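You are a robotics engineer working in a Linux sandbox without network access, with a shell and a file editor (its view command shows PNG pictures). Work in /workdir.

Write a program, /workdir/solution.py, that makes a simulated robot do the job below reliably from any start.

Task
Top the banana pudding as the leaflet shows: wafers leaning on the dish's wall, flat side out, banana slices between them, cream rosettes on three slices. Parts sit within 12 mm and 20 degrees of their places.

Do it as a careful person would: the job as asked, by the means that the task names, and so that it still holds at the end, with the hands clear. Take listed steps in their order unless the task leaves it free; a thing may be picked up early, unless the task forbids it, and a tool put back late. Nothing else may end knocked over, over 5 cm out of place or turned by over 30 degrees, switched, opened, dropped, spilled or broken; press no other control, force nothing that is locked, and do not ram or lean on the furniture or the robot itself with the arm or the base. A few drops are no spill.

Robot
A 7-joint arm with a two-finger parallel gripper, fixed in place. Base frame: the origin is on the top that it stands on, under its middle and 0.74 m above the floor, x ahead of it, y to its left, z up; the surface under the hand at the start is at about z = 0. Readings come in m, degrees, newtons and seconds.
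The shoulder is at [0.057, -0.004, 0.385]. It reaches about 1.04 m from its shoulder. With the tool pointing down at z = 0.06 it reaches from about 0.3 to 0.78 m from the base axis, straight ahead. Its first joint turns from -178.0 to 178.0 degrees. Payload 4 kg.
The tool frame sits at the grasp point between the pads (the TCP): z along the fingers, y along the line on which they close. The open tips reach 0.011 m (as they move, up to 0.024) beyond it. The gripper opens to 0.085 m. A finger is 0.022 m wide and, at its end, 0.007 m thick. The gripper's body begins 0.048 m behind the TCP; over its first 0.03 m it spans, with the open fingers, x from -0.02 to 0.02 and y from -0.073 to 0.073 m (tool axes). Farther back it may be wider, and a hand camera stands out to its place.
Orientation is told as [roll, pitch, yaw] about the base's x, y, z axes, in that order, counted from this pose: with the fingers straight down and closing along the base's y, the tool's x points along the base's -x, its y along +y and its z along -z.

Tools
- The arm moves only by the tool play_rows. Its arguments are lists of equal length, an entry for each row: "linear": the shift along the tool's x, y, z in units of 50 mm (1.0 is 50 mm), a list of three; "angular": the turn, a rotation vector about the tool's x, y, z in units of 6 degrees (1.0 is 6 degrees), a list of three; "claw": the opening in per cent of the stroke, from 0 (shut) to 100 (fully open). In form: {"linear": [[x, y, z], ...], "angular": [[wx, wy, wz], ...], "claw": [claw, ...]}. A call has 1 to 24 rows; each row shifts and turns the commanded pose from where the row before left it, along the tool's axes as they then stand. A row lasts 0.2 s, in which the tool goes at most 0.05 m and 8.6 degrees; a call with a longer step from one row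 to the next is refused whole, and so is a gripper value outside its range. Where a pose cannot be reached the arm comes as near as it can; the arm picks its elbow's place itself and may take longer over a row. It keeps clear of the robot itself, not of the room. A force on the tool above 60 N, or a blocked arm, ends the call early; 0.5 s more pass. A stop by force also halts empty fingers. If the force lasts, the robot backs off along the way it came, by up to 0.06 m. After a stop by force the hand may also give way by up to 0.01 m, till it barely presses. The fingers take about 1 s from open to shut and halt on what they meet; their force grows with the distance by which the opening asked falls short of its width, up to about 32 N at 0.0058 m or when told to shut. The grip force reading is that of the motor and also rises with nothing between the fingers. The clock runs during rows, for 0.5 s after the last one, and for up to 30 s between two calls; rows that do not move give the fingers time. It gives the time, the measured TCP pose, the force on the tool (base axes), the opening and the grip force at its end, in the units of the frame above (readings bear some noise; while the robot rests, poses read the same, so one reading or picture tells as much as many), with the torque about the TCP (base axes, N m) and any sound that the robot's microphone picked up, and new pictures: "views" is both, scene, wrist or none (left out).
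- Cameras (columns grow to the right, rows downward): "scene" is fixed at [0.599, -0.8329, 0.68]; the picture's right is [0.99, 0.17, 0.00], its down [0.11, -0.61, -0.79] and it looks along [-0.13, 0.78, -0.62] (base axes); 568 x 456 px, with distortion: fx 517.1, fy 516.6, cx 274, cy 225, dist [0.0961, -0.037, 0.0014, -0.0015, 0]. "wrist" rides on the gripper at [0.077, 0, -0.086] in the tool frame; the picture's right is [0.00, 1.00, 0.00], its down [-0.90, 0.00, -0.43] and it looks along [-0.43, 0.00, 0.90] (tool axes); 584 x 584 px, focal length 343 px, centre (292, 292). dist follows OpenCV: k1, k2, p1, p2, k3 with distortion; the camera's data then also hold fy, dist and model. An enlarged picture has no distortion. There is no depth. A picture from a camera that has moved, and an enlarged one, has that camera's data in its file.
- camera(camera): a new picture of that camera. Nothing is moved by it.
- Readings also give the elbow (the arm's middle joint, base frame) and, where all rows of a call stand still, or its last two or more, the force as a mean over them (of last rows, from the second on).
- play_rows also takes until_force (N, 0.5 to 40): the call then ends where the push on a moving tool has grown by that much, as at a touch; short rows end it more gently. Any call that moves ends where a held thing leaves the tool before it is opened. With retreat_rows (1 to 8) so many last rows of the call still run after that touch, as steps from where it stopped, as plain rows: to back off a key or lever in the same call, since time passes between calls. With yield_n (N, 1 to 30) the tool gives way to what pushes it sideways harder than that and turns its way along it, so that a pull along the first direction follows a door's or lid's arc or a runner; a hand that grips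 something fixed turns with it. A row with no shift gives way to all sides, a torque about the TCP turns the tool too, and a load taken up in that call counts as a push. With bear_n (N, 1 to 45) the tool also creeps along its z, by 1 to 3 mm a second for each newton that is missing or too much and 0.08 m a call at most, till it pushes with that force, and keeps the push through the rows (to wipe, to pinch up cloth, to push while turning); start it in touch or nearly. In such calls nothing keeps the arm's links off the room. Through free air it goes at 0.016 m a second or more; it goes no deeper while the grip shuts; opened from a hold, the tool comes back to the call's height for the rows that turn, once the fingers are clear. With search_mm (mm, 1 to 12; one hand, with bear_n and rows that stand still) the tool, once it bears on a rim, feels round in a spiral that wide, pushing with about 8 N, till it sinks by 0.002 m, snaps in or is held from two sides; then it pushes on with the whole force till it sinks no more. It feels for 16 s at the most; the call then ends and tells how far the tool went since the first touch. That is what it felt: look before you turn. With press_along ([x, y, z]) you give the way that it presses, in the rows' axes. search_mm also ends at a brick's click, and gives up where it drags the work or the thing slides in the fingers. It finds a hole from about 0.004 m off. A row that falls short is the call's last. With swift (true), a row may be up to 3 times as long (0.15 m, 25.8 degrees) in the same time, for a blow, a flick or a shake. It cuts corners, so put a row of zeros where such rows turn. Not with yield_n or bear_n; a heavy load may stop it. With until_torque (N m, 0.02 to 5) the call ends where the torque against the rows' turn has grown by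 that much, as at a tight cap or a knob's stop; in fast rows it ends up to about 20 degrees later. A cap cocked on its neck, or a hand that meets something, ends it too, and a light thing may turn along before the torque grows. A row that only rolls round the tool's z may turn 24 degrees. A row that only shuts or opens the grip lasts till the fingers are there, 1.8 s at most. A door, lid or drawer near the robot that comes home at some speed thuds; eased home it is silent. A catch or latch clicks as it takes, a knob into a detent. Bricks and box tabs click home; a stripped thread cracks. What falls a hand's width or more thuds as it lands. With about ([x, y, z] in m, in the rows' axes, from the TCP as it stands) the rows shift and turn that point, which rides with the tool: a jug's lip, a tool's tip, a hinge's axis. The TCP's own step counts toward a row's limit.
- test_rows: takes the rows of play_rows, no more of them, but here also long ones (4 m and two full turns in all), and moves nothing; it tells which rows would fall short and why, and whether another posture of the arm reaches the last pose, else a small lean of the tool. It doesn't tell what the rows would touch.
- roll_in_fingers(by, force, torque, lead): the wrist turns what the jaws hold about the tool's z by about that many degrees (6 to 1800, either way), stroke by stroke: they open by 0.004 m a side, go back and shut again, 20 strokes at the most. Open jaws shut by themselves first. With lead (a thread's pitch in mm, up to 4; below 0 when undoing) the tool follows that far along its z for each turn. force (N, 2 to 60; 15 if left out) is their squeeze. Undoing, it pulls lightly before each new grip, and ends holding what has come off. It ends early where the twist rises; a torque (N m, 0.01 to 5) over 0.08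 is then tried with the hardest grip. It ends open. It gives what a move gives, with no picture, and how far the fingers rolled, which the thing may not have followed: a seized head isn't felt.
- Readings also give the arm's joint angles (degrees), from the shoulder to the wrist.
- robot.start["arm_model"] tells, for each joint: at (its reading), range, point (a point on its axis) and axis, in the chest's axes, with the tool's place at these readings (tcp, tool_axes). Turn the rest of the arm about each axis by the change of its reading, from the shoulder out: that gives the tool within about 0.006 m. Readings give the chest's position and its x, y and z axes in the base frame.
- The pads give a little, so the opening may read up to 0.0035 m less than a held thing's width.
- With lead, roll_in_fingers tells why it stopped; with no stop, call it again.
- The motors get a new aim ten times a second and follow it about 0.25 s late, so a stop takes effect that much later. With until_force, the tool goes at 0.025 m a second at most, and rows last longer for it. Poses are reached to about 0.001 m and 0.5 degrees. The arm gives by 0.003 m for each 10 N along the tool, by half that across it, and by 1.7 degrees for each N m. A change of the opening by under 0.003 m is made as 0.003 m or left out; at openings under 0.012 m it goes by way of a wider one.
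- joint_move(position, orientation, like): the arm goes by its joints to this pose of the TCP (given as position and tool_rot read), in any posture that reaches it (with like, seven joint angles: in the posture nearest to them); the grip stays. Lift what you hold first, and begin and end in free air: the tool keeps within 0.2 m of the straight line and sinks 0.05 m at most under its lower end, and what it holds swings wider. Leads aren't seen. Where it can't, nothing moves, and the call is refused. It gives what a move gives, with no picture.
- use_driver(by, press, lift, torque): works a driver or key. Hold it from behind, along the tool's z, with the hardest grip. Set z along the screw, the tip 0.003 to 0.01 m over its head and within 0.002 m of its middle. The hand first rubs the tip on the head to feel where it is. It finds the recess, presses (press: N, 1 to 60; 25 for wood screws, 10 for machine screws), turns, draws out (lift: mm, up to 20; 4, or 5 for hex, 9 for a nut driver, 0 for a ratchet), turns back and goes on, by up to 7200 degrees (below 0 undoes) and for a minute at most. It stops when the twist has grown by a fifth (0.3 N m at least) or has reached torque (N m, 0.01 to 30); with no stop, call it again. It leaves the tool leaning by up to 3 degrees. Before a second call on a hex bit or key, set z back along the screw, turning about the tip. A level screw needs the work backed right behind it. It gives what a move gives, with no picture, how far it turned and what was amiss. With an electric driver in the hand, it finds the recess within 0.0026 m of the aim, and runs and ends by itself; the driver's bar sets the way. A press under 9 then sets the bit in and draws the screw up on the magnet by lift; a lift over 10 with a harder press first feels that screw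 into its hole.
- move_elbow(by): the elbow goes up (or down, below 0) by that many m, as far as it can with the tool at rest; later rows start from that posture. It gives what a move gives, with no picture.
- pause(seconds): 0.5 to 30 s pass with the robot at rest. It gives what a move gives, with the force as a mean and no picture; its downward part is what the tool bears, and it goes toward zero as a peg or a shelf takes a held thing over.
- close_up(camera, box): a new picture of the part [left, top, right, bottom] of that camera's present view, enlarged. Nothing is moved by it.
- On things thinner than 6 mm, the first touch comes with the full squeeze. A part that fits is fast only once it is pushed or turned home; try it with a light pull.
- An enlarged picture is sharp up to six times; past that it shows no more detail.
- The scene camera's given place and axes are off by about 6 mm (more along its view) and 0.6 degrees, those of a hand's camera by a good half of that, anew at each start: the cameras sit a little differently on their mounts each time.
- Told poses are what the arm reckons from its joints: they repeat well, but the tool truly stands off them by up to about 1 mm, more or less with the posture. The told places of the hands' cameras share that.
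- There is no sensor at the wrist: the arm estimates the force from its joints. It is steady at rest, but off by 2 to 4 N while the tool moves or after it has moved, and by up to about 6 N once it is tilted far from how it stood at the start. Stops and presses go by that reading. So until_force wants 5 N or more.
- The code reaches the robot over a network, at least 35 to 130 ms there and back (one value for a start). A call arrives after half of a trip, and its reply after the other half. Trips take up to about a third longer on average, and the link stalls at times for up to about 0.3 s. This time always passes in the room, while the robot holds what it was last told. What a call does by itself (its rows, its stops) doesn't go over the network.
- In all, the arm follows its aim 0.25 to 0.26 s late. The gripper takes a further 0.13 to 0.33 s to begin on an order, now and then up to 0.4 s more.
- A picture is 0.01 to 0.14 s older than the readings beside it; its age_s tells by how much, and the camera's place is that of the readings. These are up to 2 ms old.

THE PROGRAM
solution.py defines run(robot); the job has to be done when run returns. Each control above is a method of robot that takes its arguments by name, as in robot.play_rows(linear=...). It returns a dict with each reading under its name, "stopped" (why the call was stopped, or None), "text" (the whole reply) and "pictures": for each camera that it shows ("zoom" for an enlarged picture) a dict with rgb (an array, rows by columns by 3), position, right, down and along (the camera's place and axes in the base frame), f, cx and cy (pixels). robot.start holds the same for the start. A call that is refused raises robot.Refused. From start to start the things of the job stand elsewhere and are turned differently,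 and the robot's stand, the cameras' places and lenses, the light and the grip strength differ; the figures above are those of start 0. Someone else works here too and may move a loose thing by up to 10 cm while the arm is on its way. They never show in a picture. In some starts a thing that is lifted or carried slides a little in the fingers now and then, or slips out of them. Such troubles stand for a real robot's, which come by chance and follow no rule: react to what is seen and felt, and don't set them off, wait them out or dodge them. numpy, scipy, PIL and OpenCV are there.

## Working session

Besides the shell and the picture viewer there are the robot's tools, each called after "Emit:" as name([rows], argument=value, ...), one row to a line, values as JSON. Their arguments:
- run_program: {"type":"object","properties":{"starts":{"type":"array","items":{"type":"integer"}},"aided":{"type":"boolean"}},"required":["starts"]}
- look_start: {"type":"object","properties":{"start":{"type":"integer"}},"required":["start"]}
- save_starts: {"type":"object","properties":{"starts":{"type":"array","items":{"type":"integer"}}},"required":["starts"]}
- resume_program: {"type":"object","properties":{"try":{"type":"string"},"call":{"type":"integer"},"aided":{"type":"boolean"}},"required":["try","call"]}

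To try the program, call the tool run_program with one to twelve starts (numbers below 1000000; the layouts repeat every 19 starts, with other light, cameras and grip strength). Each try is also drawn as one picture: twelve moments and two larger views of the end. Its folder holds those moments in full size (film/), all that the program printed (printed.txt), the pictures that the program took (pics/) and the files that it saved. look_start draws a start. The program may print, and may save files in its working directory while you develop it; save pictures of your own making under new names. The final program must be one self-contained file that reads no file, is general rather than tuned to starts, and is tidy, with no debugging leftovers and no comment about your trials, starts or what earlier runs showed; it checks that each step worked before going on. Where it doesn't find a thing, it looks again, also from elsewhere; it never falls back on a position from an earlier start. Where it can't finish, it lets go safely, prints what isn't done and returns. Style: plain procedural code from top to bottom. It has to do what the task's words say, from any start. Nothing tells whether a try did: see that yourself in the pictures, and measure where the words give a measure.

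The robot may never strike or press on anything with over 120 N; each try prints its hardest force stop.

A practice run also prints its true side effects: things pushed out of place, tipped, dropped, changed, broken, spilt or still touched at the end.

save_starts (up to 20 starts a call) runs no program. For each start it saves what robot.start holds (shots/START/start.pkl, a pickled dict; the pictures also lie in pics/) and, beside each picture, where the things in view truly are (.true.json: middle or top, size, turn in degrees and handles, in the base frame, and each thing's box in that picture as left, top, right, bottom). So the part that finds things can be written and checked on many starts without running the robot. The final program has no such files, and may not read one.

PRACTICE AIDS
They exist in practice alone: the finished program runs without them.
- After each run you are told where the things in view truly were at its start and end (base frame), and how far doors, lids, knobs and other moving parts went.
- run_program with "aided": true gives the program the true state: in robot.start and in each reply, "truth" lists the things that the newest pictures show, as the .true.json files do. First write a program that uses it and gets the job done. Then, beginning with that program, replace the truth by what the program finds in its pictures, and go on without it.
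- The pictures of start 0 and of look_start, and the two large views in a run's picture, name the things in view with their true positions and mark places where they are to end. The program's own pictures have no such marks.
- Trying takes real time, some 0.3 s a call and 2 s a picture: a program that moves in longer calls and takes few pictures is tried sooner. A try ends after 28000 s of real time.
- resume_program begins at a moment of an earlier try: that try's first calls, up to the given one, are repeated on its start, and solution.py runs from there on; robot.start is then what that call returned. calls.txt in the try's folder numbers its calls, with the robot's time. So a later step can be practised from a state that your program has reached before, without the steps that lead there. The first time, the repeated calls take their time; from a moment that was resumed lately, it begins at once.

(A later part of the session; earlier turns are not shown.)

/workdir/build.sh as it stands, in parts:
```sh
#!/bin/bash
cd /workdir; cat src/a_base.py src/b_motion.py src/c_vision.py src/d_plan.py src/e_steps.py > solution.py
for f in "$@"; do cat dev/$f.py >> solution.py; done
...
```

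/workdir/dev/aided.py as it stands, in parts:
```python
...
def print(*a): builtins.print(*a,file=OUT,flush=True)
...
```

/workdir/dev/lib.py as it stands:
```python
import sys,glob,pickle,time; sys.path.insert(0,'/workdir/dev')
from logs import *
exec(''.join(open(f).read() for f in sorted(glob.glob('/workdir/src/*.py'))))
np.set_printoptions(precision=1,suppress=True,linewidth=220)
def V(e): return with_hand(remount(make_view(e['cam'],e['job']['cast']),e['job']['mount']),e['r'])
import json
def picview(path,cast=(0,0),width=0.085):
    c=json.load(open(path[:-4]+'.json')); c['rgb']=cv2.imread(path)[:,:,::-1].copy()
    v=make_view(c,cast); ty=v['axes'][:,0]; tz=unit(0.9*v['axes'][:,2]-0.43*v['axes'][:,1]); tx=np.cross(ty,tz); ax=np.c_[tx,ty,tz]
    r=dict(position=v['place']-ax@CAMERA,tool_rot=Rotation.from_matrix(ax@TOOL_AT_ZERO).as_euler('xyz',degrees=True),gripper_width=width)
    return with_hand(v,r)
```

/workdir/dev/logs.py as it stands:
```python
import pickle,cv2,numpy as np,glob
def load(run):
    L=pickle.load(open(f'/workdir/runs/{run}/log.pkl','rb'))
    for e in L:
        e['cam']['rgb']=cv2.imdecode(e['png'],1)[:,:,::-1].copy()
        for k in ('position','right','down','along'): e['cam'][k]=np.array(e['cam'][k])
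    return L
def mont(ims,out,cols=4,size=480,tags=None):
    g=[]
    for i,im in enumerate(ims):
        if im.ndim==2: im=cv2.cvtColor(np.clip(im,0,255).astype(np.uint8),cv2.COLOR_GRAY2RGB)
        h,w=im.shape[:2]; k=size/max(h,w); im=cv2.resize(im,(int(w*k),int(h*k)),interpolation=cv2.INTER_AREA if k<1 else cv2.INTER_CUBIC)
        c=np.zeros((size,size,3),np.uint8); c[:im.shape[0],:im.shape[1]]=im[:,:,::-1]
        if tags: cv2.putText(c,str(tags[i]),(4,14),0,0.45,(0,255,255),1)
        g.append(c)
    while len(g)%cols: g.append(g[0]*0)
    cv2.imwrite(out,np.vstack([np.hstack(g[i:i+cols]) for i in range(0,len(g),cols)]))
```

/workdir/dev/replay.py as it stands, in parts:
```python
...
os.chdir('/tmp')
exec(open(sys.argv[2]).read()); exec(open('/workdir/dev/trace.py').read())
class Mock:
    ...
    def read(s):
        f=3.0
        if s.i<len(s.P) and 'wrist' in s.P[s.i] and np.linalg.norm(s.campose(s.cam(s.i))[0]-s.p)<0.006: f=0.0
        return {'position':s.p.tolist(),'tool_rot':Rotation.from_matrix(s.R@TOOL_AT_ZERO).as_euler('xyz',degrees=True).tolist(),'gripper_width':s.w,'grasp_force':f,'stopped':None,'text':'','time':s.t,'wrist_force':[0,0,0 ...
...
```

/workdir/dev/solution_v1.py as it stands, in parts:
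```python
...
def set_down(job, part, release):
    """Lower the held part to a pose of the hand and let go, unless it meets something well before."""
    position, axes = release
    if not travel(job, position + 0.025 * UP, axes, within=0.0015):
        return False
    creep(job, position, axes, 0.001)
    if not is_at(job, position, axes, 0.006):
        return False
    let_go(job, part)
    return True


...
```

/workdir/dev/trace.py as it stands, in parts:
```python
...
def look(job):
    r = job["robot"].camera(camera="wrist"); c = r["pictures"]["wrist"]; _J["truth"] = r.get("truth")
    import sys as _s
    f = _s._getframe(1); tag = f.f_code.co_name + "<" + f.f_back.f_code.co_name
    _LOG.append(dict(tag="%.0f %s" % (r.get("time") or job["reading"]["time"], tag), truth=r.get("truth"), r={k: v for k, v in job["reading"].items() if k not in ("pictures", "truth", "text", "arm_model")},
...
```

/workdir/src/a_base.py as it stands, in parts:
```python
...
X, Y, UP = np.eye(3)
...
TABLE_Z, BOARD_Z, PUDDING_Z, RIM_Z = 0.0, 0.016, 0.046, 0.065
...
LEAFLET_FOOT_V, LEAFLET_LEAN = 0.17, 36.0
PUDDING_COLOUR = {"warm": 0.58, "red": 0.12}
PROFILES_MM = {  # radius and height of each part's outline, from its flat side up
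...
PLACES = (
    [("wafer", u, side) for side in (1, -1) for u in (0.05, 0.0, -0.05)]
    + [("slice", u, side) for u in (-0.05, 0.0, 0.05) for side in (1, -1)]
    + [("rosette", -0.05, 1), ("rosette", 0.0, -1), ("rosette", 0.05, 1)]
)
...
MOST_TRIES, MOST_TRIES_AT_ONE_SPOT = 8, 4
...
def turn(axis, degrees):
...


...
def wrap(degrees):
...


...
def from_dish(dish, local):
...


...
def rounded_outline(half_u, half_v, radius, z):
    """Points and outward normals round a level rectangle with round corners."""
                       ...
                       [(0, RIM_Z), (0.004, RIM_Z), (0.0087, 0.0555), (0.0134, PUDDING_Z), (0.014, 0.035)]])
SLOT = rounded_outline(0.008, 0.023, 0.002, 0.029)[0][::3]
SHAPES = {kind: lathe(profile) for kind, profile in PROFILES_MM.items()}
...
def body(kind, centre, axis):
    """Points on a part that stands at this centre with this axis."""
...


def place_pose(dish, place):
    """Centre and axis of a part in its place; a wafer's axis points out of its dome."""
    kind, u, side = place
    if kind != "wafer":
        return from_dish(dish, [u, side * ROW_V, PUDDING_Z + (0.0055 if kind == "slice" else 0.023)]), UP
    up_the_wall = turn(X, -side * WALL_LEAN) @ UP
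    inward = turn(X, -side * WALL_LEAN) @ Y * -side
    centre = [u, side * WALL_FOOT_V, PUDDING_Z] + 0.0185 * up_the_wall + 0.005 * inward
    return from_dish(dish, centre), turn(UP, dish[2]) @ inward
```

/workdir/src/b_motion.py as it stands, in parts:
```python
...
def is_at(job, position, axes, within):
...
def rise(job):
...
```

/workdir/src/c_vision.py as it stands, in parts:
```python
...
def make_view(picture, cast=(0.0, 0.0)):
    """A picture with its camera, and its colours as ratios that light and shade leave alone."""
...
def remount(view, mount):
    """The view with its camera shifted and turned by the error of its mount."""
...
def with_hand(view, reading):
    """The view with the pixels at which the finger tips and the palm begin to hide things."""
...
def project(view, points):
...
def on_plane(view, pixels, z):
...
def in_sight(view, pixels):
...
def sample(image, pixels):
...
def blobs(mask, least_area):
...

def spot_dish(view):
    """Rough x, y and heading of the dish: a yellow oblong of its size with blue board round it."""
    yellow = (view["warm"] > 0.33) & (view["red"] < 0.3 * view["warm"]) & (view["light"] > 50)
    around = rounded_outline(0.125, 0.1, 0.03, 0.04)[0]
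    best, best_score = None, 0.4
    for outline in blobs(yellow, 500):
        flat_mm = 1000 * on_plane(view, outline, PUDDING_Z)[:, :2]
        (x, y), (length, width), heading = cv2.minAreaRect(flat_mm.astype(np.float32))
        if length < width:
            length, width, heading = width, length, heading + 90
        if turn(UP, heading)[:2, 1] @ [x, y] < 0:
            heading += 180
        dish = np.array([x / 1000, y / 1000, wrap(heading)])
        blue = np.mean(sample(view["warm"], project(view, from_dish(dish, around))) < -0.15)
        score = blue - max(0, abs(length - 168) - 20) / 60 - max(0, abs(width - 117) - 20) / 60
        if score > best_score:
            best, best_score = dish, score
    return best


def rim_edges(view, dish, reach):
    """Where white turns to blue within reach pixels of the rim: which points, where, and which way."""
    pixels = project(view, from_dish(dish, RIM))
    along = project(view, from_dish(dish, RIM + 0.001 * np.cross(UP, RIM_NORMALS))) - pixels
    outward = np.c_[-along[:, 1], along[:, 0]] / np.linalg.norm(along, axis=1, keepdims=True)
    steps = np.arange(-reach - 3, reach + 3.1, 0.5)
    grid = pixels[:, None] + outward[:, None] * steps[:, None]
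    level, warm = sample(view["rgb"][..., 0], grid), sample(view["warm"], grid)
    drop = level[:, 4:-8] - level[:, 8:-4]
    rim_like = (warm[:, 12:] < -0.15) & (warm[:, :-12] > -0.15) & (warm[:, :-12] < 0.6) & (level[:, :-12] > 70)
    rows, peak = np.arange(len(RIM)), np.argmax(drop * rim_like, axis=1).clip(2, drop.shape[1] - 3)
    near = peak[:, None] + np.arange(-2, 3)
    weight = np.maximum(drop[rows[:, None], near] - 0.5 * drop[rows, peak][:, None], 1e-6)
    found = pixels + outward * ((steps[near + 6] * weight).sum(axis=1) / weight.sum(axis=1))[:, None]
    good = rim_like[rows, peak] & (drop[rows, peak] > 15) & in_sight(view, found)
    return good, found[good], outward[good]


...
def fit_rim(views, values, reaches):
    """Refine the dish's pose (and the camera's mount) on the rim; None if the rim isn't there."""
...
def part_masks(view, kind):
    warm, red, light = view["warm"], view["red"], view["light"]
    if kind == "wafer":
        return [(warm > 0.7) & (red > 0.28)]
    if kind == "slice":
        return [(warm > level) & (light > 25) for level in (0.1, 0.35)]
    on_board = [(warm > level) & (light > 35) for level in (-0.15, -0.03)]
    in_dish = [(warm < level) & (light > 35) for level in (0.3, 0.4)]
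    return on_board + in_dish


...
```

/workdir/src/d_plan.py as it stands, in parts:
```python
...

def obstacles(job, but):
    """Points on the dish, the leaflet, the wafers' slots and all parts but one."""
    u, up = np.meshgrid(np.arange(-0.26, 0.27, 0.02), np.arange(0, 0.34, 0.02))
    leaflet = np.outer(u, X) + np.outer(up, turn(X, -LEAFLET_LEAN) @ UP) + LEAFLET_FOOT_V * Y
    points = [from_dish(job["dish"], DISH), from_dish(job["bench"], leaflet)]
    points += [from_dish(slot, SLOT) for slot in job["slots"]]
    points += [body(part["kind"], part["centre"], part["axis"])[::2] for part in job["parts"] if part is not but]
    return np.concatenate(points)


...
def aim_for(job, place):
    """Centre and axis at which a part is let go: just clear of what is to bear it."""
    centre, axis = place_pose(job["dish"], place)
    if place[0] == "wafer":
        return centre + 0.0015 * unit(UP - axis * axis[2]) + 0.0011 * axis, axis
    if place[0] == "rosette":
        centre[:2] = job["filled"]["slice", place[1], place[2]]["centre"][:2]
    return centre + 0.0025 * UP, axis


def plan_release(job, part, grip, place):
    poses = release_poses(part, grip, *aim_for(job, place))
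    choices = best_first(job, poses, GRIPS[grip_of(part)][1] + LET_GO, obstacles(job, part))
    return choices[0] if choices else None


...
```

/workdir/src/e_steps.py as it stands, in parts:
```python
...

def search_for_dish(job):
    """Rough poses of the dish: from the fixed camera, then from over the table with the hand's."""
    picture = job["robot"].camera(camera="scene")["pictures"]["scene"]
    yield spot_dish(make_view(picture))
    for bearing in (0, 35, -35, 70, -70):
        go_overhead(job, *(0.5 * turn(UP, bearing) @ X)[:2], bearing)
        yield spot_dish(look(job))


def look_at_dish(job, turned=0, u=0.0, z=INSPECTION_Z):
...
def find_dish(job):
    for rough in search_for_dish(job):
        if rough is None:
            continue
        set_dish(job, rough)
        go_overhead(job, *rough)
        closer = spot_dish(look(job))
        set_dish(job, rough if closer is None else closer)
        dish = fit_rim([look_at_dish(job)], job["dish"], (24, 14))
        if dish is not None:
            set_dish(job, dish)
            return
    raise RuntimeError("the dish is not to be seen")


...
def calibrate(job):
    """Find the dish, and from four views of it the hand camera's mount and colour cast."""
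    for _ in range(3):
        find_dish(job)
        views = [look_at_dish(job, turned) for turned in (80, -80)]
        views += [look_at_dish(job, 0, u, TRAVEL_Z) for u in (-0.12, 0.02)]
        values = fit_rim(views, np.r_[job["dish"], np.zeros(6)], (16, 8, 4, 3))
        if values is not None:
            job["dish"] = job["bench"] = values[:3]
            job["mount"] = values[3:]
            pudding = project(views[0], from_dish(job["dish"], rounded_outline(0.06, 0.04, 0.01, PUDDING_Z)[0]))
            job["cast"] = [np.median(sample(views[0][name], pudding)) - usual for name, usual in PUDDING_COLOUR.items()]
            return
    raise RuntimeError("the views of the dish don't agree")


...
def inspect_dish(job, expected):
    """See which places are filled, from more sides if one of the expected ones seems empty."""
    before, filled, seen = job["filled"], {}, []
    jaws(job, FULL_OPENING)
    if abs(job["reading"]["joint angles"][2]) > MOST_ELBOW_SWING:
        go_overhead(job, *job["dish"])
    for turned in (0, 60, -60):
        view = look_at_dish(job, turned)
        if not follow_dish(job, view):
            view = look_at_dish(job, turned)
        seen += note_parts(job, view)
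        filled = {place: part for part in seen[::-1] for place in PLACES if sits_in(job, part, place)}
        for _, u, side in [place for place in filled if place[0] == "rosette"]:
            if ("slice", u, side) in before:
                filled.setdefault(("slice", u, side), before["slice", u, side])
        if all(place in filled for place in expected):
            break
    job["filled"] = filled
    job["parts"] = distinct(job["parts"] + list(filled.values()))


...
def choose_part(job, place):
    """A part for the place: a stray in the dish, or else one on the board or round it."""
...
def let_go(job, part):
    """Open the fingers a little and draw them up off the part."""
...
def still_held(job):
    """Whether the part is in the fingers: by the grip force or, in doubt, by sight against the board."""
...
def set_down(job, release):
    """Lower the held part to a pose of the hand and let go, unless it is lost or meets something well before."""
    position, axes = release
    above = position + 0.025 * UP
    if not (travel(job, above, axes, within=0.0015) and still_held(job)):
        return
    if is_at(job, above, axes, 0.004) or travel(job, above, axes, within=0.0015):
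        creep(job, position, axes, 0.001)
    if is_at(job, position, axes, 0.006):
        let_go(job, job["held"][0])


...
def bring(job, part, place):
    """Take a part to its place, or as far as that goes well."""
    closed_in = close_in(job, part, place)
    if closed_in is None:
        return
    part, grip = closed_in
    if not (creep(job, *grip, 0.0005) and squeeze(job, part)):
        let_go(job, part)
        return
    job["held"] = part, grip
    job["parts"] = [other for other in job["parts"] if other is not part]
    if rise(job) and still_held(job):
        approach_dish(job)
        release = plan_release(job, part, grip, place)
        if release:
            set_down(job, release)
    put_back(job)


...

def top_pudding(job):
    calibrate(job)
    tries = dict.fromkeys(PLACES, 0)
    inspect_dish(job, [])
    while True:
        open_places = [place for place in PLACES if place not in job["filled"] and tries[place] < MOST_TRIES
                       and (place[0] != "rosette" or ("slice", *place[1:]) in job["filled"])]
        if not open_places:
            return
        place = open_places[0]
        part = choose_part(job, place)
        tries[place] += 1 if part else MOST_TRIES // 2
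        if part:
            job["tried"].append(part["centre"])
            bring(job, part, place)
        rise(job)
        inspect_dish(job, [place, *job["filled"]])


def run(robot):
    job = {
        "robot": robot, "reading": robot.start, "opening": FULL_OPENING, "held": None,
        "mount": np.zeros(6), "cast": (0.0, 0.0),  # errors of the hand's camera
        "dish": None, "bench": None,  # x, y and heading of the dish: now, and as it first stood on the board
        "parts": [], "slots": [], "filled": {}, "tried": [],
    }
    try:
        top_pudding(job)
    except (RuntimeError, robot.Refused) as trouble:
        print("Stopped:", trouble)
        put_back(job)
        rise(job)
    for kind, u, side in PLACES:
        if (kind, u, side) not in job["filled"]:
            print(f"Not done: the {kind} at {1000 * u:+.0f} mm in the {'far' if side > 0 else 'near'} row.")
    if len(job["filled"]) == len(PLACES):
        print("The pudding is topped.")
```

View /tmp/m.png

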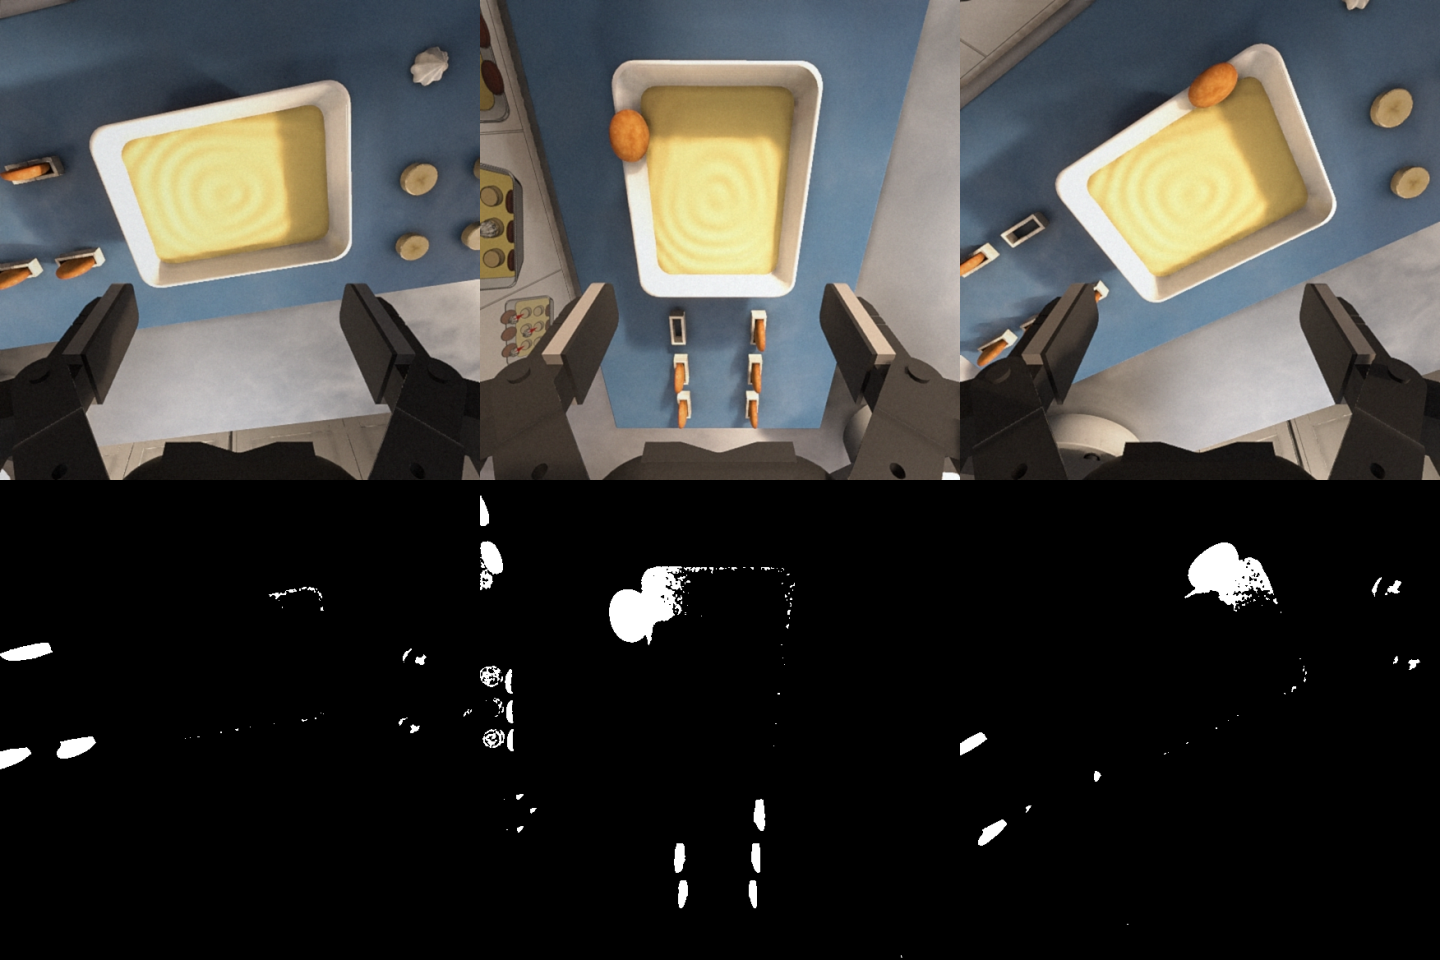

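Emit:
save_starts(starts=[110,111,112,113,114,115,116,117,118,119,120,121,122,123,124,125,126,127,128,129])

```text
shots/110: start.pkl, pics/000_scene.true.json, pics/000_wrist.true.json
shots/111: start.pkl, pics/000_scene.true.json, pics/000_wrist.true.json
shots/112: start.pkl, pics/000_scene.true.json, pics/000_wrist.true.json
shots/113: start.pkl, pics/000_scene.true.json, pics/000_wrist.true.json
shots/114: start.pkl, pics/000_scene.true.json, pics/000_wrist.true.json
shots/115: start.pkl, pics/000_scene.true.json, pics/000_wrist.true.json
shots/116: start.pkl, pics/000_scene.true.json, pics/000_wrist.true.json
shots/117: start.pkl, pics/000_scene.true.json, pics/000_wrist.true.json
shots/118: start.pkl, pics/000_scene.true.json, pics/000_wrist.true.json
shots/119: start.pkl, pics/000_scene.true.json, pics/000_wrist.true.json
shots/120: start.pkl, pics/000_scene.true.json, pics/000_wrist.true.json
shots/121: start.pkl, pics/000_scene.true.json, pics/000_wrist.true.json
shots/122: start.pkl, pics/000_scene.true.json, pics/000_wrist.true.json
shots/123: start.pkl, pics/000_scene.true.json, pics/000_wrist.true.json
shots/124: start.pkl, pics/000_scene.true.json, pics/000_wrist.true.json
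shots/125: start.pkl, pics/000_scene.true.json, pics/000_wrist.true.json
shots/126: start.pkl, pics/000_scene.true.json, pics/000_wrist.true.json
shots/127: start.pkl, pics/000_scene.true.json, pics/000_wrist.true.json
shots/128: start.pkl, pics/000_scene.true.json, pics/000_wrist.true.json
shots/129: start.pkl, pics/000_scene.true.json, pics/000_wrist.true.json
```

```bash
cd /workdir && cat > dev/colours.py <<'E'
import sys; sys.path.insert(0,'/workdir/dev')
from lib import *
import os
def stats(v,px):
    px=px[in_sight(v,px)]
    if len(px)<3: return None
    return np.array([np.median(sample(v[k],px)) for k in ('warm','red','light')])
for d in sorted(glob.glob('/workdir/runs/0[12]*_start*')):
    n=os.path.basename(d)
    if int(n[:3])<16 or not os.path.exists(d+'/log.pkl'): continue
    L=load(n); E=[e for e in L if e['job']['bench'] is not None]
    if not E: continue
    out={}
    for e in E[:1]+[e for e in E if 'see_again' in e['tag']]:
        v=with_hand(remount(make_view(e['cam']),e['job']['mount']),e['r']); dish=e['job']['dish']
        if e is E[0]:
            out['pud']=[stats(v,project(v,from_dish(dish,rounded_outline(0.06,0.04,0.01,PUDDING_Z)[0])))]
            out['board']=[stats(v,project(v,from_dish(dish,rounded_outline(0.135,0.115,0.03,BOARD_Z)[0])))]
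            out['wall']=[stats(v,project(v,from_dish(dish,rounded_outline(0.0913,0.0663,0.014,0.0555)[0])))]
        else:
            for t in e['truth'] or []:
                k=t['name'].split()[-1]
                if k in SHAPES and t['centre'][2]<0.04:
                    s=stats(v,project(v,t['centre']+np.array([0,0,0.012 if k=='wafer' else 0.004])+body(k,0,UP)[::7]*[0.15,0.15,0] if k=='wafer' else t['centre']+0.004*UP+body(k,0,UP)[::7]*[0.5,0.5,0]))
                    if s is not None: out.setdefault(k,[]).append(s)
    print(n[4:].ljust(9),' '.join('%s %4.0f %3.0f %3.0f |'%(k[:3],*(np.median(out[k],axis=0)*[100,100,1])) for k in ('pud','board','wall','wafer','slice','rosette') if k in out))
E
python3 dev/colours.py
```

```text
start0    pud   67  16 156 | boa  -42 -22  88 | wal   18   8 169 | waf  121  50  86 | sli   51  16 148 | ros   10   5 190 |
start41   pud   49   5 216 | boa  -46 -22 143 | wal   12   6 204 | waf  112  48 119 | sli   46  15 186 | ros    7   4 240 |
start45   pud   57  10 162 | boa  -49 -26 103 | wal    8   2 153 | waf  112  45  72 | sli   45  12 152 | ros    6   2 171 |
start47   pud   65  12 146 | boa  -40 -24 102 | wal   14   4 160 | waf  123  47  82 | sli   50  14 150 | ros    9   3 147 |
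start48   pud   57  10 132 | boa  -53 -28  83 | wal    8   2 123 | waf  114  45  64 | sli   46  12 118 | ros    5   1 153 |
start50   pud   58  11 165 | boa  -48 -25 102 | wal   10   3 157 | waf  115  46  81 | sli   45  12 152 | ros    7   3 205 |
start53   pud   62  13 157 | boa  -47 -24  89 | wal   13   5 167 | waf  122  49  79 | sli   44  13 144 | ros    6   3 194 |
start55   pud   58   9 206 | boa  -44 -25 120 | wal   13   4 219 | waf  115  46 106 | sli   48  12 174 | ros    7   2 208 |
start64   pud   54   9 186 | boa  -51 -27 127 | wal    8   2 174 | waf  109  44  94 | sli   44  12 170 | ros    5   2 213 |
start66   pud   74  17 157 | boa  -35 -20 102 | wal   25   9 141 | waf  132  52  69 | sli   63  19 142 | ros   23  10 164 |
start103  pud   61  12 188 | boa  -45 -24 110 | wal   14   5 196 | waf  120  48  92 | sli   48  14 167 | ros    9   4 193 |
start104  pud   60  12 175 | boa  -47 -24 121 | wal   13   5 165 | waf  118  48  79 | sli   50  14 151 | ros    9   4 165 |
start105  pud   72  19 161 | boa  -35 -17 105 | wal   23  11 157 | waf  128  54  65 | sli   61  20 144 | ros   20  11 177 |
start106  pud   49   6 201 | boa  -32 -17 107 | wal   19   9 190 | waf  128  51  98 | sli   56  18 140 | ros   16   8 172 |
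start107  pud   58  11 169 | boa  -50 -26 108 | wal    9   3 161 | waf  112  45  88 | sli   47  12 158 | ros    7   3 192 |
start108  pud   58  10 138 | boa  -51 -27  78 | wal   10   2 148 | waf  115  45  70 | sli   45  11 126 | ros    7   2 162 |
start109  pud   64  14 169 | boa  -44 -22 101 | wal   16   6 156 | waf  120  49  89 | sli   52  16 149 | ros   12   6 180 |
```

Emit:
save_starts(starts=[130,131,132,133,134,135,136,137,138,139,140,141,142,143,144,145,146,147,148,149])

```text
shots/130: start.pkl, pics/000_scene.true.json, pics/000_wrist.true.json
shots/131: start.pkl, pics/000_scene.true.json, pics/000_wrist.true.json
shots/132: start.pkl, pics/000_scene.true.json, pics/000_wrist.true.json
shots/133: start.pkl, pics/000_scene.true.json, pics/000_wrist.true.json
shots/134: start.pkl, pics/000_scene.true.json, pics/000_wrist.true.json
shots/135: start.pkl, pics/000_scene.true.json, pics/000_wrist.true.json
shots/136: start.pkl, pics/000_scene.true.json, pics/000_wrist.true.json
shots/137: start.pkl, pics/000_scene.true.json, pics/000_wrist.true.json
shots/138: start.pkl, pics/000_scene.true.json, pics/000_wrist.true.json
shots/139: start.pkl, pics/000_scene.true.json, pics/000_wrist.true.json
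shots/140: start.pkl, pics/000_scene.true.json, pics/000_wrist.true.json
shots/141: start.pkl, pics/000_scene.true.json, pics/000_wrist.true.json
shots/142: start.pkl, pics/000_scene.true.json, pics/000_wrist.true.json
shots/143: start.pkl, pics/000_scene.true.json, pics/000_wrist.true.json
shots/144: start.pkl, pics/000_scene.true.json, pics/000_wrist.true.json
shots/145: start.pkl, pics/000_scene.true.json, pics/000_wrist.true.json
shots/146: start.pkl, pics/000_scene.true.json, pics/000_wrist.true.json
shots/147: start.pkl, pics/000_scene.true.json, pics/000_wrist.true.json
shots/148: start.pkl, pics/000_scene.true.json, pics/000_wrist.true.json
shots/149: start.pkl, pics/000_scene.true.json, pics/000_wrist.true.json
```

Emit:
save_starts(starts=[150,151,152,153,154,155,156,157,158,159,160,161,162,163,164,165,166,167,168,169])

```text
shots/150: start.pkl, pics/000_scene.true.json, pics/000_wrist.true.json
shots/151: start.pkl, pics/000_scene.true.json, pics/000_wrist.true.json
shots/152: start.pkl, pics/000_scene.true.json, pics/000_wrist.true.json
shots/153: start.pkl, pics/000_scene.true.json, pics/000_wrist.true.json
shots/154: start.pkl, pics/000_scene.true.json, pics/000_wrist.true.json
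shots/155: start.pkl, pics/000_scene.true.json, pics/000_wrist.true.json
shots/156: start.pkl, pics/000_scene.true.json, pics/000_wrist.true.json
shots/157: start.pkl, pics/000_scene.true.json, pics/000_wrist.true.json
shots/158: start.pkl, pics/000_scene.true.json, pics/000_wrist.true.json
shots/159: start.pkl, pics/000_scene.true.json, pics/000_wrist.true.json
shots/160: start.pkl, pics/000_scene.true.json, pics/000_wrist.true.json
shots/161: start.pkl, pics/000_scene.true.json, pics/000_wrist.true.json
shots/162: start.pkl, pics/000_scene.true.json, pics/000_wrist.true.json
shots/163: start.pkl, pics/000_scene.true.json, pics/000_wrist.true.json
shots/164: start.pkl, pics/000_scene.true.json, pics/000_wrist.true.json
shots/165: start.pkl, pics/000_scene.true.json, pics/000_wrist.true.json
shots/166: start.pkl, pics/000_scene.true.json, pics/000_wrist.true.json
shots/167: start.pkl, pics/000_scene.true.json, pics/000_wrist.true.json
shots/168: start.pkl, pics/000_scene.true.json, pics/000_wrist.true.json
shots/169: start.pkl, pics/000_scene.true.json, pics/000_wrist.true.json
```

Emit:
save_starts(starts=[170,171,172,173,174,175,176,177,178,179,180,181,182,183,184,185,186,187,188,189])

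```text
shots/170: start.pkl, pics/000_scene.true.json, pics/000_wrist.true.json
shots/171: start.pkl, pics/000_scene.true.json, pics/000_wrist.true.json
shots/172: start.pkl, pics/000_scene.true.json, pics/000_wrist.true.json
shots/173: start.pkl, pics/000_scene.true.json, pics/000_wrist.true.json
shots/174: start.pkl, pics/000_scene.true.json, pics/000_wrist.true.json
shots/175: start.pkl, pics/000_scene.true.json, pics/000_wrist.true.json
shots/176: start.pkl, pics/000_scene.true.json, pics/000_wrist.true.json
shots/177: start.pkl, pics/000_scene.true.json, pics/000_wrist.true.json
shots/178: start.pkl, pics/000_scene.true.json, pics/000_wrist.true.json
shots/179: start.pkl, pics/000_scene.true.json, pics/000_wrist.true.json
shots/180: start.pkl, pics/000_scene.true.json, pics/000_wrist.true.json
shots/181: start.pkl, pics/000_scene.true.json, pics/000_wrist.true.json
shots/182: start.pkl, pics/000_scene.true.json, pics/000_wrist.true.json
shots/183: start.pkl, pics/000_scene.true.json, pics/000_wrist.true.json
shots/184: start.pkl, pics/000_scene.true.json, pics/000_wrist.true.json
shots/185: start.pkl, pics/000_scene.true.json, pics/000_wrist.true.json
shots/186: start.pkl, pics/000_scene.true.json, pics/000_wrist.true.json
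shots/187: start.pkl, pics/000_scene.true.json, pics/000_wrist.true.json
shots/188: start.pkl, pics/000_scene.true.json, pics/000_wrist.true.json
shots/189: start.pkl, pics/000_scene.true.json, pics/000_wrist.true.json
```

Emit:
save_starts(starts=[190,191,192,193,194,195,196,197,198,199,200,201,202,203,204,205,206,207,208,209])

```text
shots/190: start.pkl, pics/000_scene.true.json, pics/000_wrist.true.json
shots/191: start.pkl, pics/000_scene.true.json, pics/000_wrist.true.json
shots/192: start.pkl, pics/000_scene.true.json, pics/000_wrist.true.json
shots/193: start.pkl, pics/000_scene.true.json, pics/000_wrist.true.json
shots/194: start.pkl, pics/000_scene.true.json, pics/000_wrist.true.json
shots/195: start.pkl, pics/000_scene.true.json, pics/000_wrist.true.json
shots/196: start.pkl, pics/000_scene.true.json, pics/000_wrist.true.json
shots/197: start.pkl, pics/000_scene.true.json, pics/000_wrist.true.json
shots/198: start.pkl, pics/000_scene.true.json, pics/000_wrist.true.json
shots/199: start.pkl, pics/000_scene.true.json, pics/000_wrist.true.json
shots/200: start.pkl, pics/000_scene.true.json, pics/000_wrist.true.json
shots/201: start.pkl, pics/000_scene.true.json, pics/000_wrist.true.json
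shots/202: start.pkl, pics/000_scene.true.json, pics/000_wrist.true.json
shots/203: start.pkl, pics/000_scene.true.json, pics/000_wrist.true.json
shots/204: start.pkl, pics/000_scene.true.json, pics/000_wrist.true.json
shots/205: start.pkl, pics/000_scene.true.json, pics/000_wrist.true.json
shots/206: start.pkl, pics/000_scene.true.json, pics/000_wrist.true.json
shots/207: start.pkl, pics/000_scene.true.json, pics/000_wrist.true.json
shots/208: start.pkl, pics/000_scene.true.json, pics/000_wrist.true.json
shots/209: start.pkl, pics/000_scene.true.json, pics/000_wrist.true.json
```

```bash
cd /workdir && cat > dev/screen.py <<'E'
import sys; sys.path.insert(0,'/workdir/dev')
from lib import *
rows=[]
for s in range(110,210):
    st=pickle.load(open(f'/workdir/shots/{s}/start.pkl','rb')); v=make_view(st['pictures']['scene']); w=make_view(st['pictures']['wrist'])
    d=spot_dish(v)
    if d is None: print(s,'no dish'); rows.append((s,0,0,0,0,0,0,0,v['rgb'])); continue
    u,vv=np.meshgrid(np.linspace(-0.33,0.33,40),np.linspace(-0.11,0.11,12)); px=project(v,from_dish(d,np.c_[u.ravel(),vv.ravel(),np.full(u.size,BOARD_Z)]))
    wm,li=sample(v['warm'],px),sample(v['light'],px); b=wm<-0.1
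    pud=sample(v['light'],project(v,from_dish(d,rounded_outline(0.06,0.04,0.01,PUDDING_Z)[0])))
    g=w['rgb'].mean(axis=2); noise=np.median(np.abs(g-cv2.GaussianBlur(g,(0,0),1.2))[:280])
    rows.append((s,np.median(pud),np.median(li[b]),np.percentile(li[b],95)/np.percentile(li[b],5),100*np.median(wm[b]),100*np.median(w['warm'][480:,200:380]),np.median(w['light'][:280]),noise*10,v['rgb']))
A=np.array([r[:8] for r in rows]); pick=[]
for i,n in enumerate(['pud','board','contrast','boardwarm','wristwarm','wristlight','noise'],1):
    o=np.argsort(A[:,i]); print(n,'low',[(int(A[k,0]),round(float(A[k,i]),1)) for k in o[:3]],'med',round(np.median(A[:,i]),1),'high',[(int(A[k,0]),round(float(A[k,i]),1)) for k in o[::-1][:5]])
    pick+= list(o[::-1][:5 if n in('pud','contrast') else 2])+list(o[:2] if n in('pud','boardwarm') else [])
pick=list(dict.fromkeys(pick))[:20]
mont([rows[k][8][60:420,100:540].astype(np.uint8) for k in pick],'/tmp/m.png',5,300,[rows[k][0] for k in pick])
E
python3 dev/screen.py
```

```text
136 no dish
pud low [(136, 0.0), (147, 98.5), (165, 123.6)] med 163.2 high [(110, 210.5), (125, 209.9), (198, 200.6), (124, 198.8), (183, 193.0)]
board low [(136, 0.0), (147, 52.4), (154, 60.8)] med 86.8 high [(198, 113.6), (124, 110.2), (125, 110.1), (110, 108.9), (171, 105.4)]
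contrast low [(136, 0.0), (176, 1.3), (169, 1.3)] med 1.5 high [(165, 2.4), (111, 2.4), (167, 2.3), (127, 2.3), (173, 2.2)]
boardwarm low [(190, -64.0), (164, -62.4), (208, -59.5)] med -48.8 high [(136, 0.0), (182, -31.7), (130, -36.7), (153, -37.3), (158, -37.8)]
wristwarm low [(174, -23.0), (156, -18.9), (183, -18.6)] med 3.7 high [(144, 25.4), (130, 23.5), (146, 21.8), (133, 21.0), (167, 20.7)]
wristlight low [(136, 0.0), (165, 80.7), (120, 80.8)] med 120.6 high [(207, 183.7), (203, 156.2), (157, 155.3), (175, 155.1), (167, 152.3)]
noise low [(136, 0.0), (186, 3.7), (155, 3.9)] med 7.1 high [(135, 14.4), (169, 13.8), (126, 13.7), (116, 13.3), (162, 12.9)]
```

View /tmp/m.png

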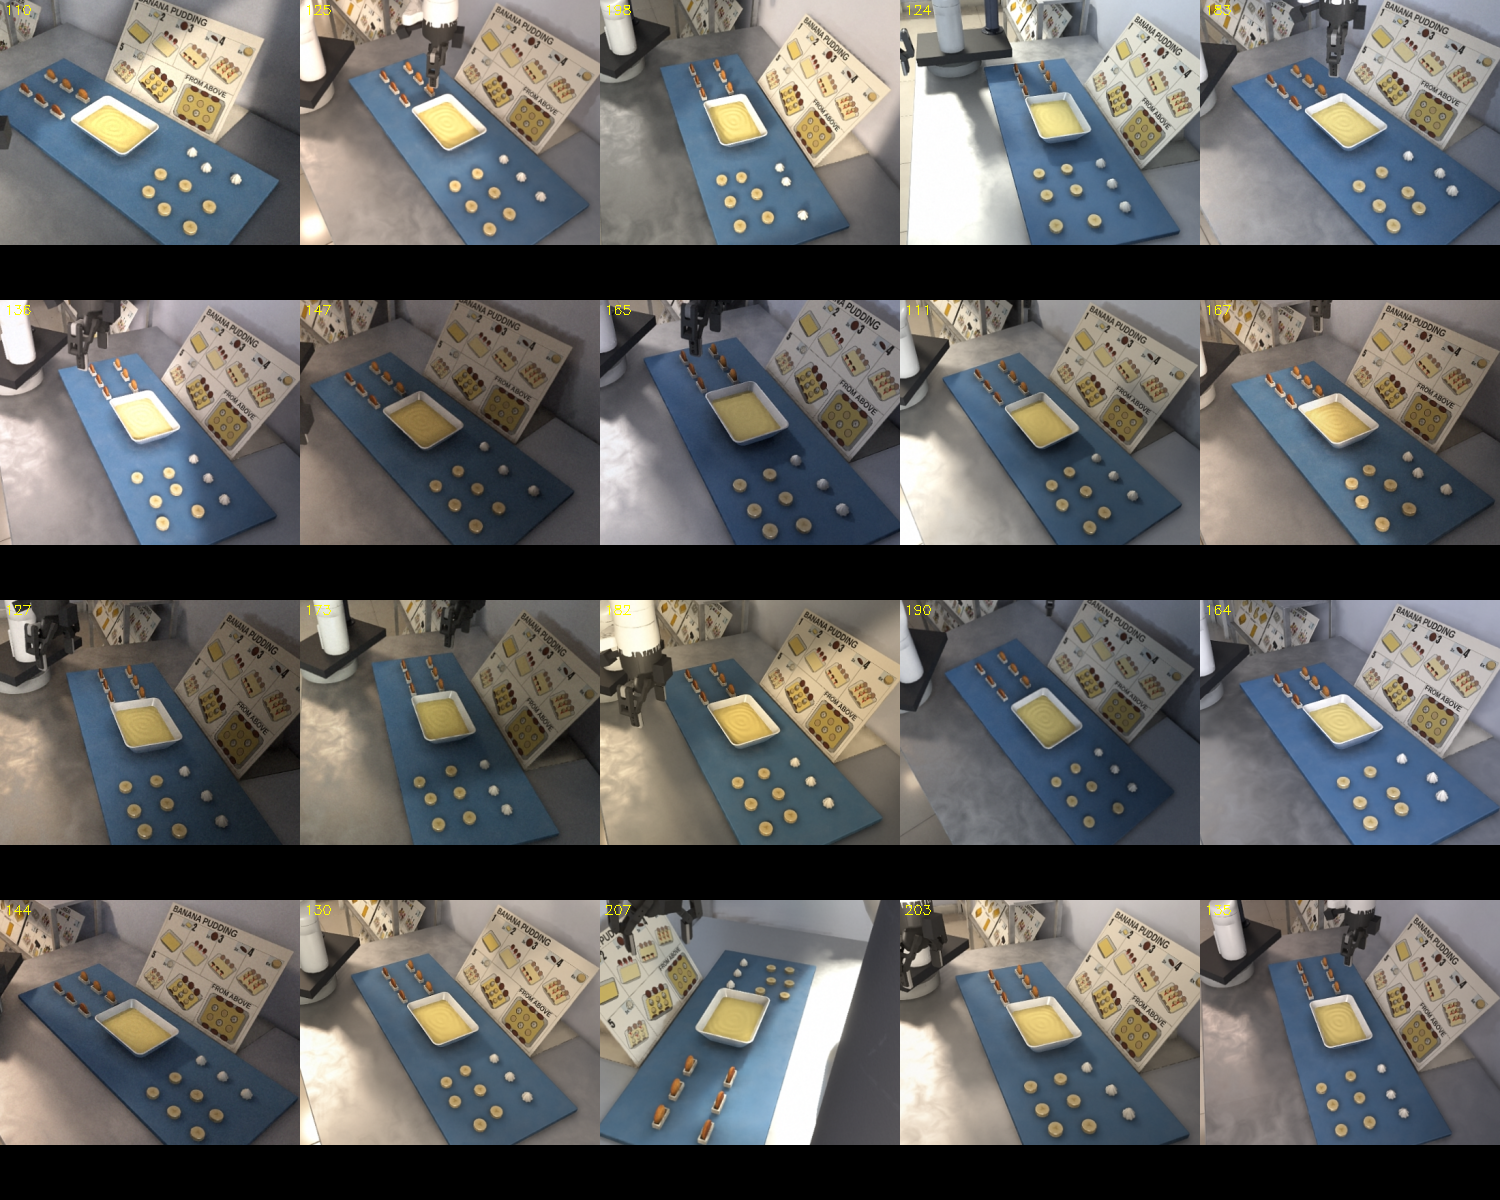

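```bash
cd /workdir && awk '$1>225 && $1<275' runs/025_start104/out.txt | cut -c1-200; echo; awk '$1>305 && $1<362' runs/025_start107/out.txt | cut -c1-150; grep -v "grip_force\|go_overhead" runs/025_start106/out.txt | tail -8 | cut -c1-200
```

```text
 229.6 see_again: wafer[-329.7  -49.5   34.6] ax[  0. 100.   0.] m0.46 -> wafer[-329.9  -49.7   34.6] ax[  0. 100.   0.] m0.39 true-seen [-0.3 -0.4 -0.6] tilt 90
 231.8 close_in: ('wafer', -0.05, -1) [-335.2  -50.1   64.6] h-0 t10 l-0
 237.1 move: FAILED to [-335.2  -50.1   64.6] h-0 t10 l-0 at [-334.8  -49.9   67.9] h-0 t10 l0 [112.9, 44.4, 12.5, 137.9, 51.4, 1.1, -155.2]
 252.3 inspect_dish: 5 filled; None; missing [('wafer', -0.05, -1)]
 259.5 see_again: wafer[-330.   -49.3   34.6] ax[  0. 100.   0.] m0.46 -> wafer[-329.6  -49.8   34.6] ax[  0. 100.   0.] m0.45 true-seen [-0.6 -0.2 -0.6] tilt 90
 260.6 close_in: ('wafer', -0.05, -1) [-334.9  -50.2   64.6] h-0 t10 l-0
 267.5 grip_force: 8.55 -> 9.1/1.03
 273.0 grip_force: 8.50 -> 9.1/2.05
 274.8 still_held: True 1.80

 306.2 grip_force: 29.00 -> 29.0/0.35
 311.2 grip_force: 28.95 -> 29.7/0.40
 316.7 grip_force: 28.90 -> 29.7/0.30
 322.2 grip_force: 28.85 -> 29.0/0.47
 325.4 play: STOP stopped in row 1: the held thing left the tool; the commanded pose is  F[0.7 1.1 1.1] [179.6 -25.3  41. ] h-0 t0 l-0 []
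 327.7 grip_force: 28.80 -> 29.0/0.22
 333.2 grip_force: 28.75 -> 29.0/0.27
 338.9 grip_force: 28.70 -> 29.0/0.10
 344.1 grip_force: 28.65 -> 28.7/0.65
 346.1 still_held: True 0.70
 347.7 approach_dish: slide (1,-0)
 351.1 still_held: True 1.10
 356.6 set_down: True [-50.   21.9  73.8] h-45 t0 l0
 360.1 inspect_dish: 7 filled; slice[-47.6  21.1  51.5] ax[  0.   0. 100.] m0.00; missing []
1519.2 still_held: True 0.20
1525.2 set_down: True [ 248.3 -100.9   42.3] h-0 t0 l0
1535.7 inspect_dish: 4 filled; None; missing [('slice', 0.05, 1)]
1543.3 see_again: slice[ 248.9 -102.9   21.5] ax[  0.   0. 100.] m0.40 -> slice[ 248.7 -101.5   21.5] ax[  0.   0. 100.] m0.24 true-seen [0.3 0.9 0.5] tilt 0
1544.6 close_in: ('slice', 0.05, 1) [ 248.7 -101.5   41.3] h0 t0 l0
1553.4 still_held: True 0.90
1594.2 still_held: True 1.00
1600.0 set_down: True [ 248.7 -101.5   42.3] h0 t0 l0
```

```bash
cd /workdir && cat > dev/ed.py <<'E'
def sub(path,a,b):
    s=open(path).read(); assert s.count(a)==1,(path,a,s.count(a)); open(path,'w').write(s.replace(a,b))
def between(path,a,b,new):
    s=open(path).read(); i=s.index(a); j=s.index(b,i); open(path,'w').write(s[:i]+new+s[j:])
A,B,C,D,E,T=['/workdir/'+p for p in ('src/a_base.py','src/b_motion.py','src/c_vision.py','src/d_plan.py','src/e_steps.py','dev/trace.py')]
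E
python3 - <<'E'
import sys; sys.path.insert(0,'/workdir/dev')
from ed import *
sub(A,'PUDDING_COLOUR = {"warm": 0.58, "red": 0.12}','BOARD_COLOUR = {"warm": -0.485, "red": -0.255}')
sub(A,'SLOT = rounded','AROUND_DISH = rounded_outline(0.135, 0.11, 0.03, BOARD_Z)[0]\nSLOT = rounded')
between(C,'def spot_dish(','def rim_edges(','''def spot_dish(view):
    """Rough x, y and heading of the dish: a yellow oblong of its size with blue board round it."""
    best, best_score = None, 0.4
    for level in (0.33, 0.2, 0.46):
        yellow = (view["warm"] > level) & (view["red"] < 0.35 * view["warm"]) & (view["light"] > 50)
        for outline in blobs(yellow, 500):
            flat_mm = 1000 * on_plane(view, outline, PUDDING_Z)[:, :2]
            (x, y), (length, width), heading = cv2.minAreaRect(flat_mm.astype(np.float32))
            if length < width:
                length, width, heading = width, length, heading + 90
            if turn(UP, heading)[:2, 1] @ [x, y] < 0:
                heading += 180
            dish = np.array([x / 1000, y / 1000, wrap(heading)])
            blue = np.mean(sample(view["warm"], project(view, from_dish(dish, AROUND_DISH))) < -0.1)
            score = blue - (abs(length - 168) / 60) ** 2 - (abs(width - 117) / 60) ** 2
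            if score > best_score:
                best, best_score = dish, score
    return best


def colour_cast(view, dish):
    """By how much the board round the dish shows warmer and redder than it is."""
    pixels = project(view, from_dish(dish, AROUND_DISH))
    pixels = pixels[in_sight(view, pixels)]
    return np.array([np.median(sample(view[name], pixels)) - usual for name, usual in BOARD_COLOUR.items()])


''')
sub(C,'''        return [(warm > 0.7) & (red > 0.28)]''','''        return [(warm > 0.7) & (red > level) for level in (0.28, 0.36)]''')
between(E,'def search_for_dish(','    picture =','''def search_for_dish(job):
    """Rough poses of the dish: where it last stood, from the fixed camera, then from the hand's over the table."""
    yield job["dish"]
''')
sub(E,'''        dish = fit_rim([look_at_dish(job)], job["dish"], (24, 14))
''','''        view = look_at_dish(job)
        if job["bench"] is None:
            job["cast"] = np.clip(job["cast"] + colour_cast(view, job["dish"]), -0.3, 0.3)
        dish = fit_rim([look(job)], job["dish"], (24, 14))
''')
between(E,'''            pudding = project(views[0]''','''            return
    raise RuntimeError("the views''','')
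sub(E,"the hand camera's mount and colour cast.","the error of the hand camera's mount.")
sub(E,'"cast": (0.0, 0.0),','"cast": np.zeros(2),')
# places where a part was let go
sub(D,'''def obstacles(job, but):
    """Points on the dish, the leaflet, the wafers' slots and all parts but one."""''','''def obstacles(job, but, place):
    """Points on the dish, the leaflet, the wafers' slots and all parts but the one bound for this place."""''')
sub(D,'''    return np.concatenate(points)
''','''    unseen = job["laid"] - {place, *job["filled"]}
    if but["floor"] < PUDDING_Z:
        points += [body(other[0], *place_pose(job["dish"], other))[::2] for other in unseen]
    return np.concatenate(points)
''')
s=open(D).read().replace('obstacles(job, part))','obstacles(job, part, place))'); open(D,'w').write(s)
sub(D,'''    if place[0] == "rosette":
        centre[:2] = job["filled"]["slice", place[1], place[2]]["centre"][:2]''','''    if place[0] == "rosette" and slice_under(place) in job["filled"]:
        centre[:2] = job["filled"][slice_under(place)]["centre"][:2]''')
sub(A,'def place_pose(','''def slice_under(place):
    return "slice", place[1], place[2]


def place_pose(''')
sub(E,'''        for _, u, side in [place for place in filled if place[0] == "rosette"]:
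            if ("slice", u, side) in before:
                filled.setdefault(("slice", u, side), before["slice", u, side])
''','''        covered = [slice_under(place) for place in job["laid"] if place[0] == "rosette"]
        filled = {place: before[place] for place in covered if place in before} | filled
''')
sub(E,'''    if is_at(job, position, axes, 0.006):
        let_go(job, job["held"][0])
''','''    if not is_at(job, position, axes, 0.006):
        return False
    let_go(job, job["held"][0])
    return True
''')
sub(E,'''still_held(job)):
        return
    if is_at''','''still_held(job)):
        return False
    if is_at''')
sub(E,'''        if release:
            set_down(job, release)
''','''        if release and set_down(job, release):
            job["laid"].add(place)
''')
between(E,'def top_pudding(','def run(','''def next_place(job, tries):
    """The first empty place of the leaflet, or None.

    There are no parts to spare. So a place whose part was laid there but isn't seen now comes last of
    its kind: it gets another part only if one is left over.
    """
    places = [place for place in PLACES if place not in job["filled"] and tries[place] < MOST_TRIES
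              and (place[0] != "rosette" or slice_under(place) in job["laid"] | set(job["filled"]))]
    return min(places, key=lambda place: (list(SHAPES).index(place[0]), place in job["laid"]), default=None)


def top_pudding(job):
    calibrate(job)
    tries = dict.fromkeys(PLACES, 0)
    inspect_dish(job, [])
    while place := next_place(job, tries):
        part = choose_part(job, place)
        tries[place] += 1 if part else MOST_TRIES // 2
        if part:
            job["tried"].append(part["centre"])
            bring(job, part, place)
        rise(job)
        inspect_dish(job, [place, *job["filled"]])


''')
sub(E,'"filled": {}, "tried": [],','"tried": [],\n        "laid": set(), "filled": {},  # places where a part was let go, and where one is seen to sit')
E
cat > /tmp/t10.py <<'E'
import sys; sys.path.insert(0,'/workdir/dev')
from lib import *
err=[]
for s in list(range(19))+list(range(110,210)):
    st=pickle.load(open(f'/workdir/shots/{s}/start.pkl','rb')); T=json.load(open(f'/workdir/shots/{s}/pics/000_scene.true.json'))
    T=T if isinstance(T,list) else T.get('things',T); t=[t for t in T if 'dish' in t['name']]
    for cast in [(0,0),(0.12,0.06),(-0.12,-0.06)]:
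        d=spot_dish(make_view(st['pictures']['scene'],cast))
        if d is None: print(s,cast,'none'); continue
        if t: err.append([*(1000*(d[:2]-np.array(t[0].get('centre',t[0].get('middle')))[:2])),wrap(d[2]-t[0].get('turn',0))])
err=np.array(err); print(len(err),np.percentile(np.abs(err),[50,95,100],axis=0))
import os
for d in sorted(glob.glob('/workdir/runs/0[12]*_start*')):
    n=os.path.basename(d)
    if int(n[:3])<16 or not os.path.exists(d+'/log.pkl'): continue
    L=load(n); b=L[-1]['job']['bench']
    if b is None: continue
    r=[spot_dish(make_view(L[0]['cam'],c)) for c in [(0,0),(0.15,0.07),(-0.15,-0.07)]]
    print(n[4:],[None if x is None else np.round(np.abs((x-b)*[1000,1000,1]).max()).item() for x in r],100*colour_cast(with_hand(make_view(L[1]['cam']),L[1]['r']),b),end='; ')
E
python3 /tmp/t10.py; python3 --version
```

```text
207 [[  7.7   7.4  45.1]
 [ 15.7  20.   45.7]
 [238.6  96.2  45.9]]
start0 [2.0, 3.0, 2.0] [6.8 4.2]; start41 [3.0, 3.0, 2.0] [2.6 3.2]; start45 [4.0, 4.0, 4.0] [-1.2 -1.3]; start47 [3.0, 4.0, 3.0] [7.6 1.7]; start48 [3.0, 3.0, 3.0] [-3.5 -2.3]; start50 [7.0, 7.0, 6.0] [-0.1  0.1]; start53 [5.0, 5.0, 6.0] [1.7 1.3]; start55 [5.0, 5.0, 5.0] [3.8 0.6]; start64 [3.0, 3.0, 4.0] [-2.2 -2.1]; start66 [5.0, 5.0, 4.0] [13.7  6. ]; start103 [2.0, 2.0, 2.0] [4.  1.8]; start104 [1.0, 1.0, 4.0] [1.1 0.7]; start105 [2.0, 2.0, 2.0] [15.   9.2]; start106 [6.0, 7.0, 6.0] [17.2  8.7]; start107 [1.0, 1.0, 1.0] [-1.4 -0.5]; start108 [3.0, 3.0, 3.0] [-2.6 -2. ]; start109 [2.0, 2.0, 2.0] [5.1 3.2]; Python 3.13.15
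```

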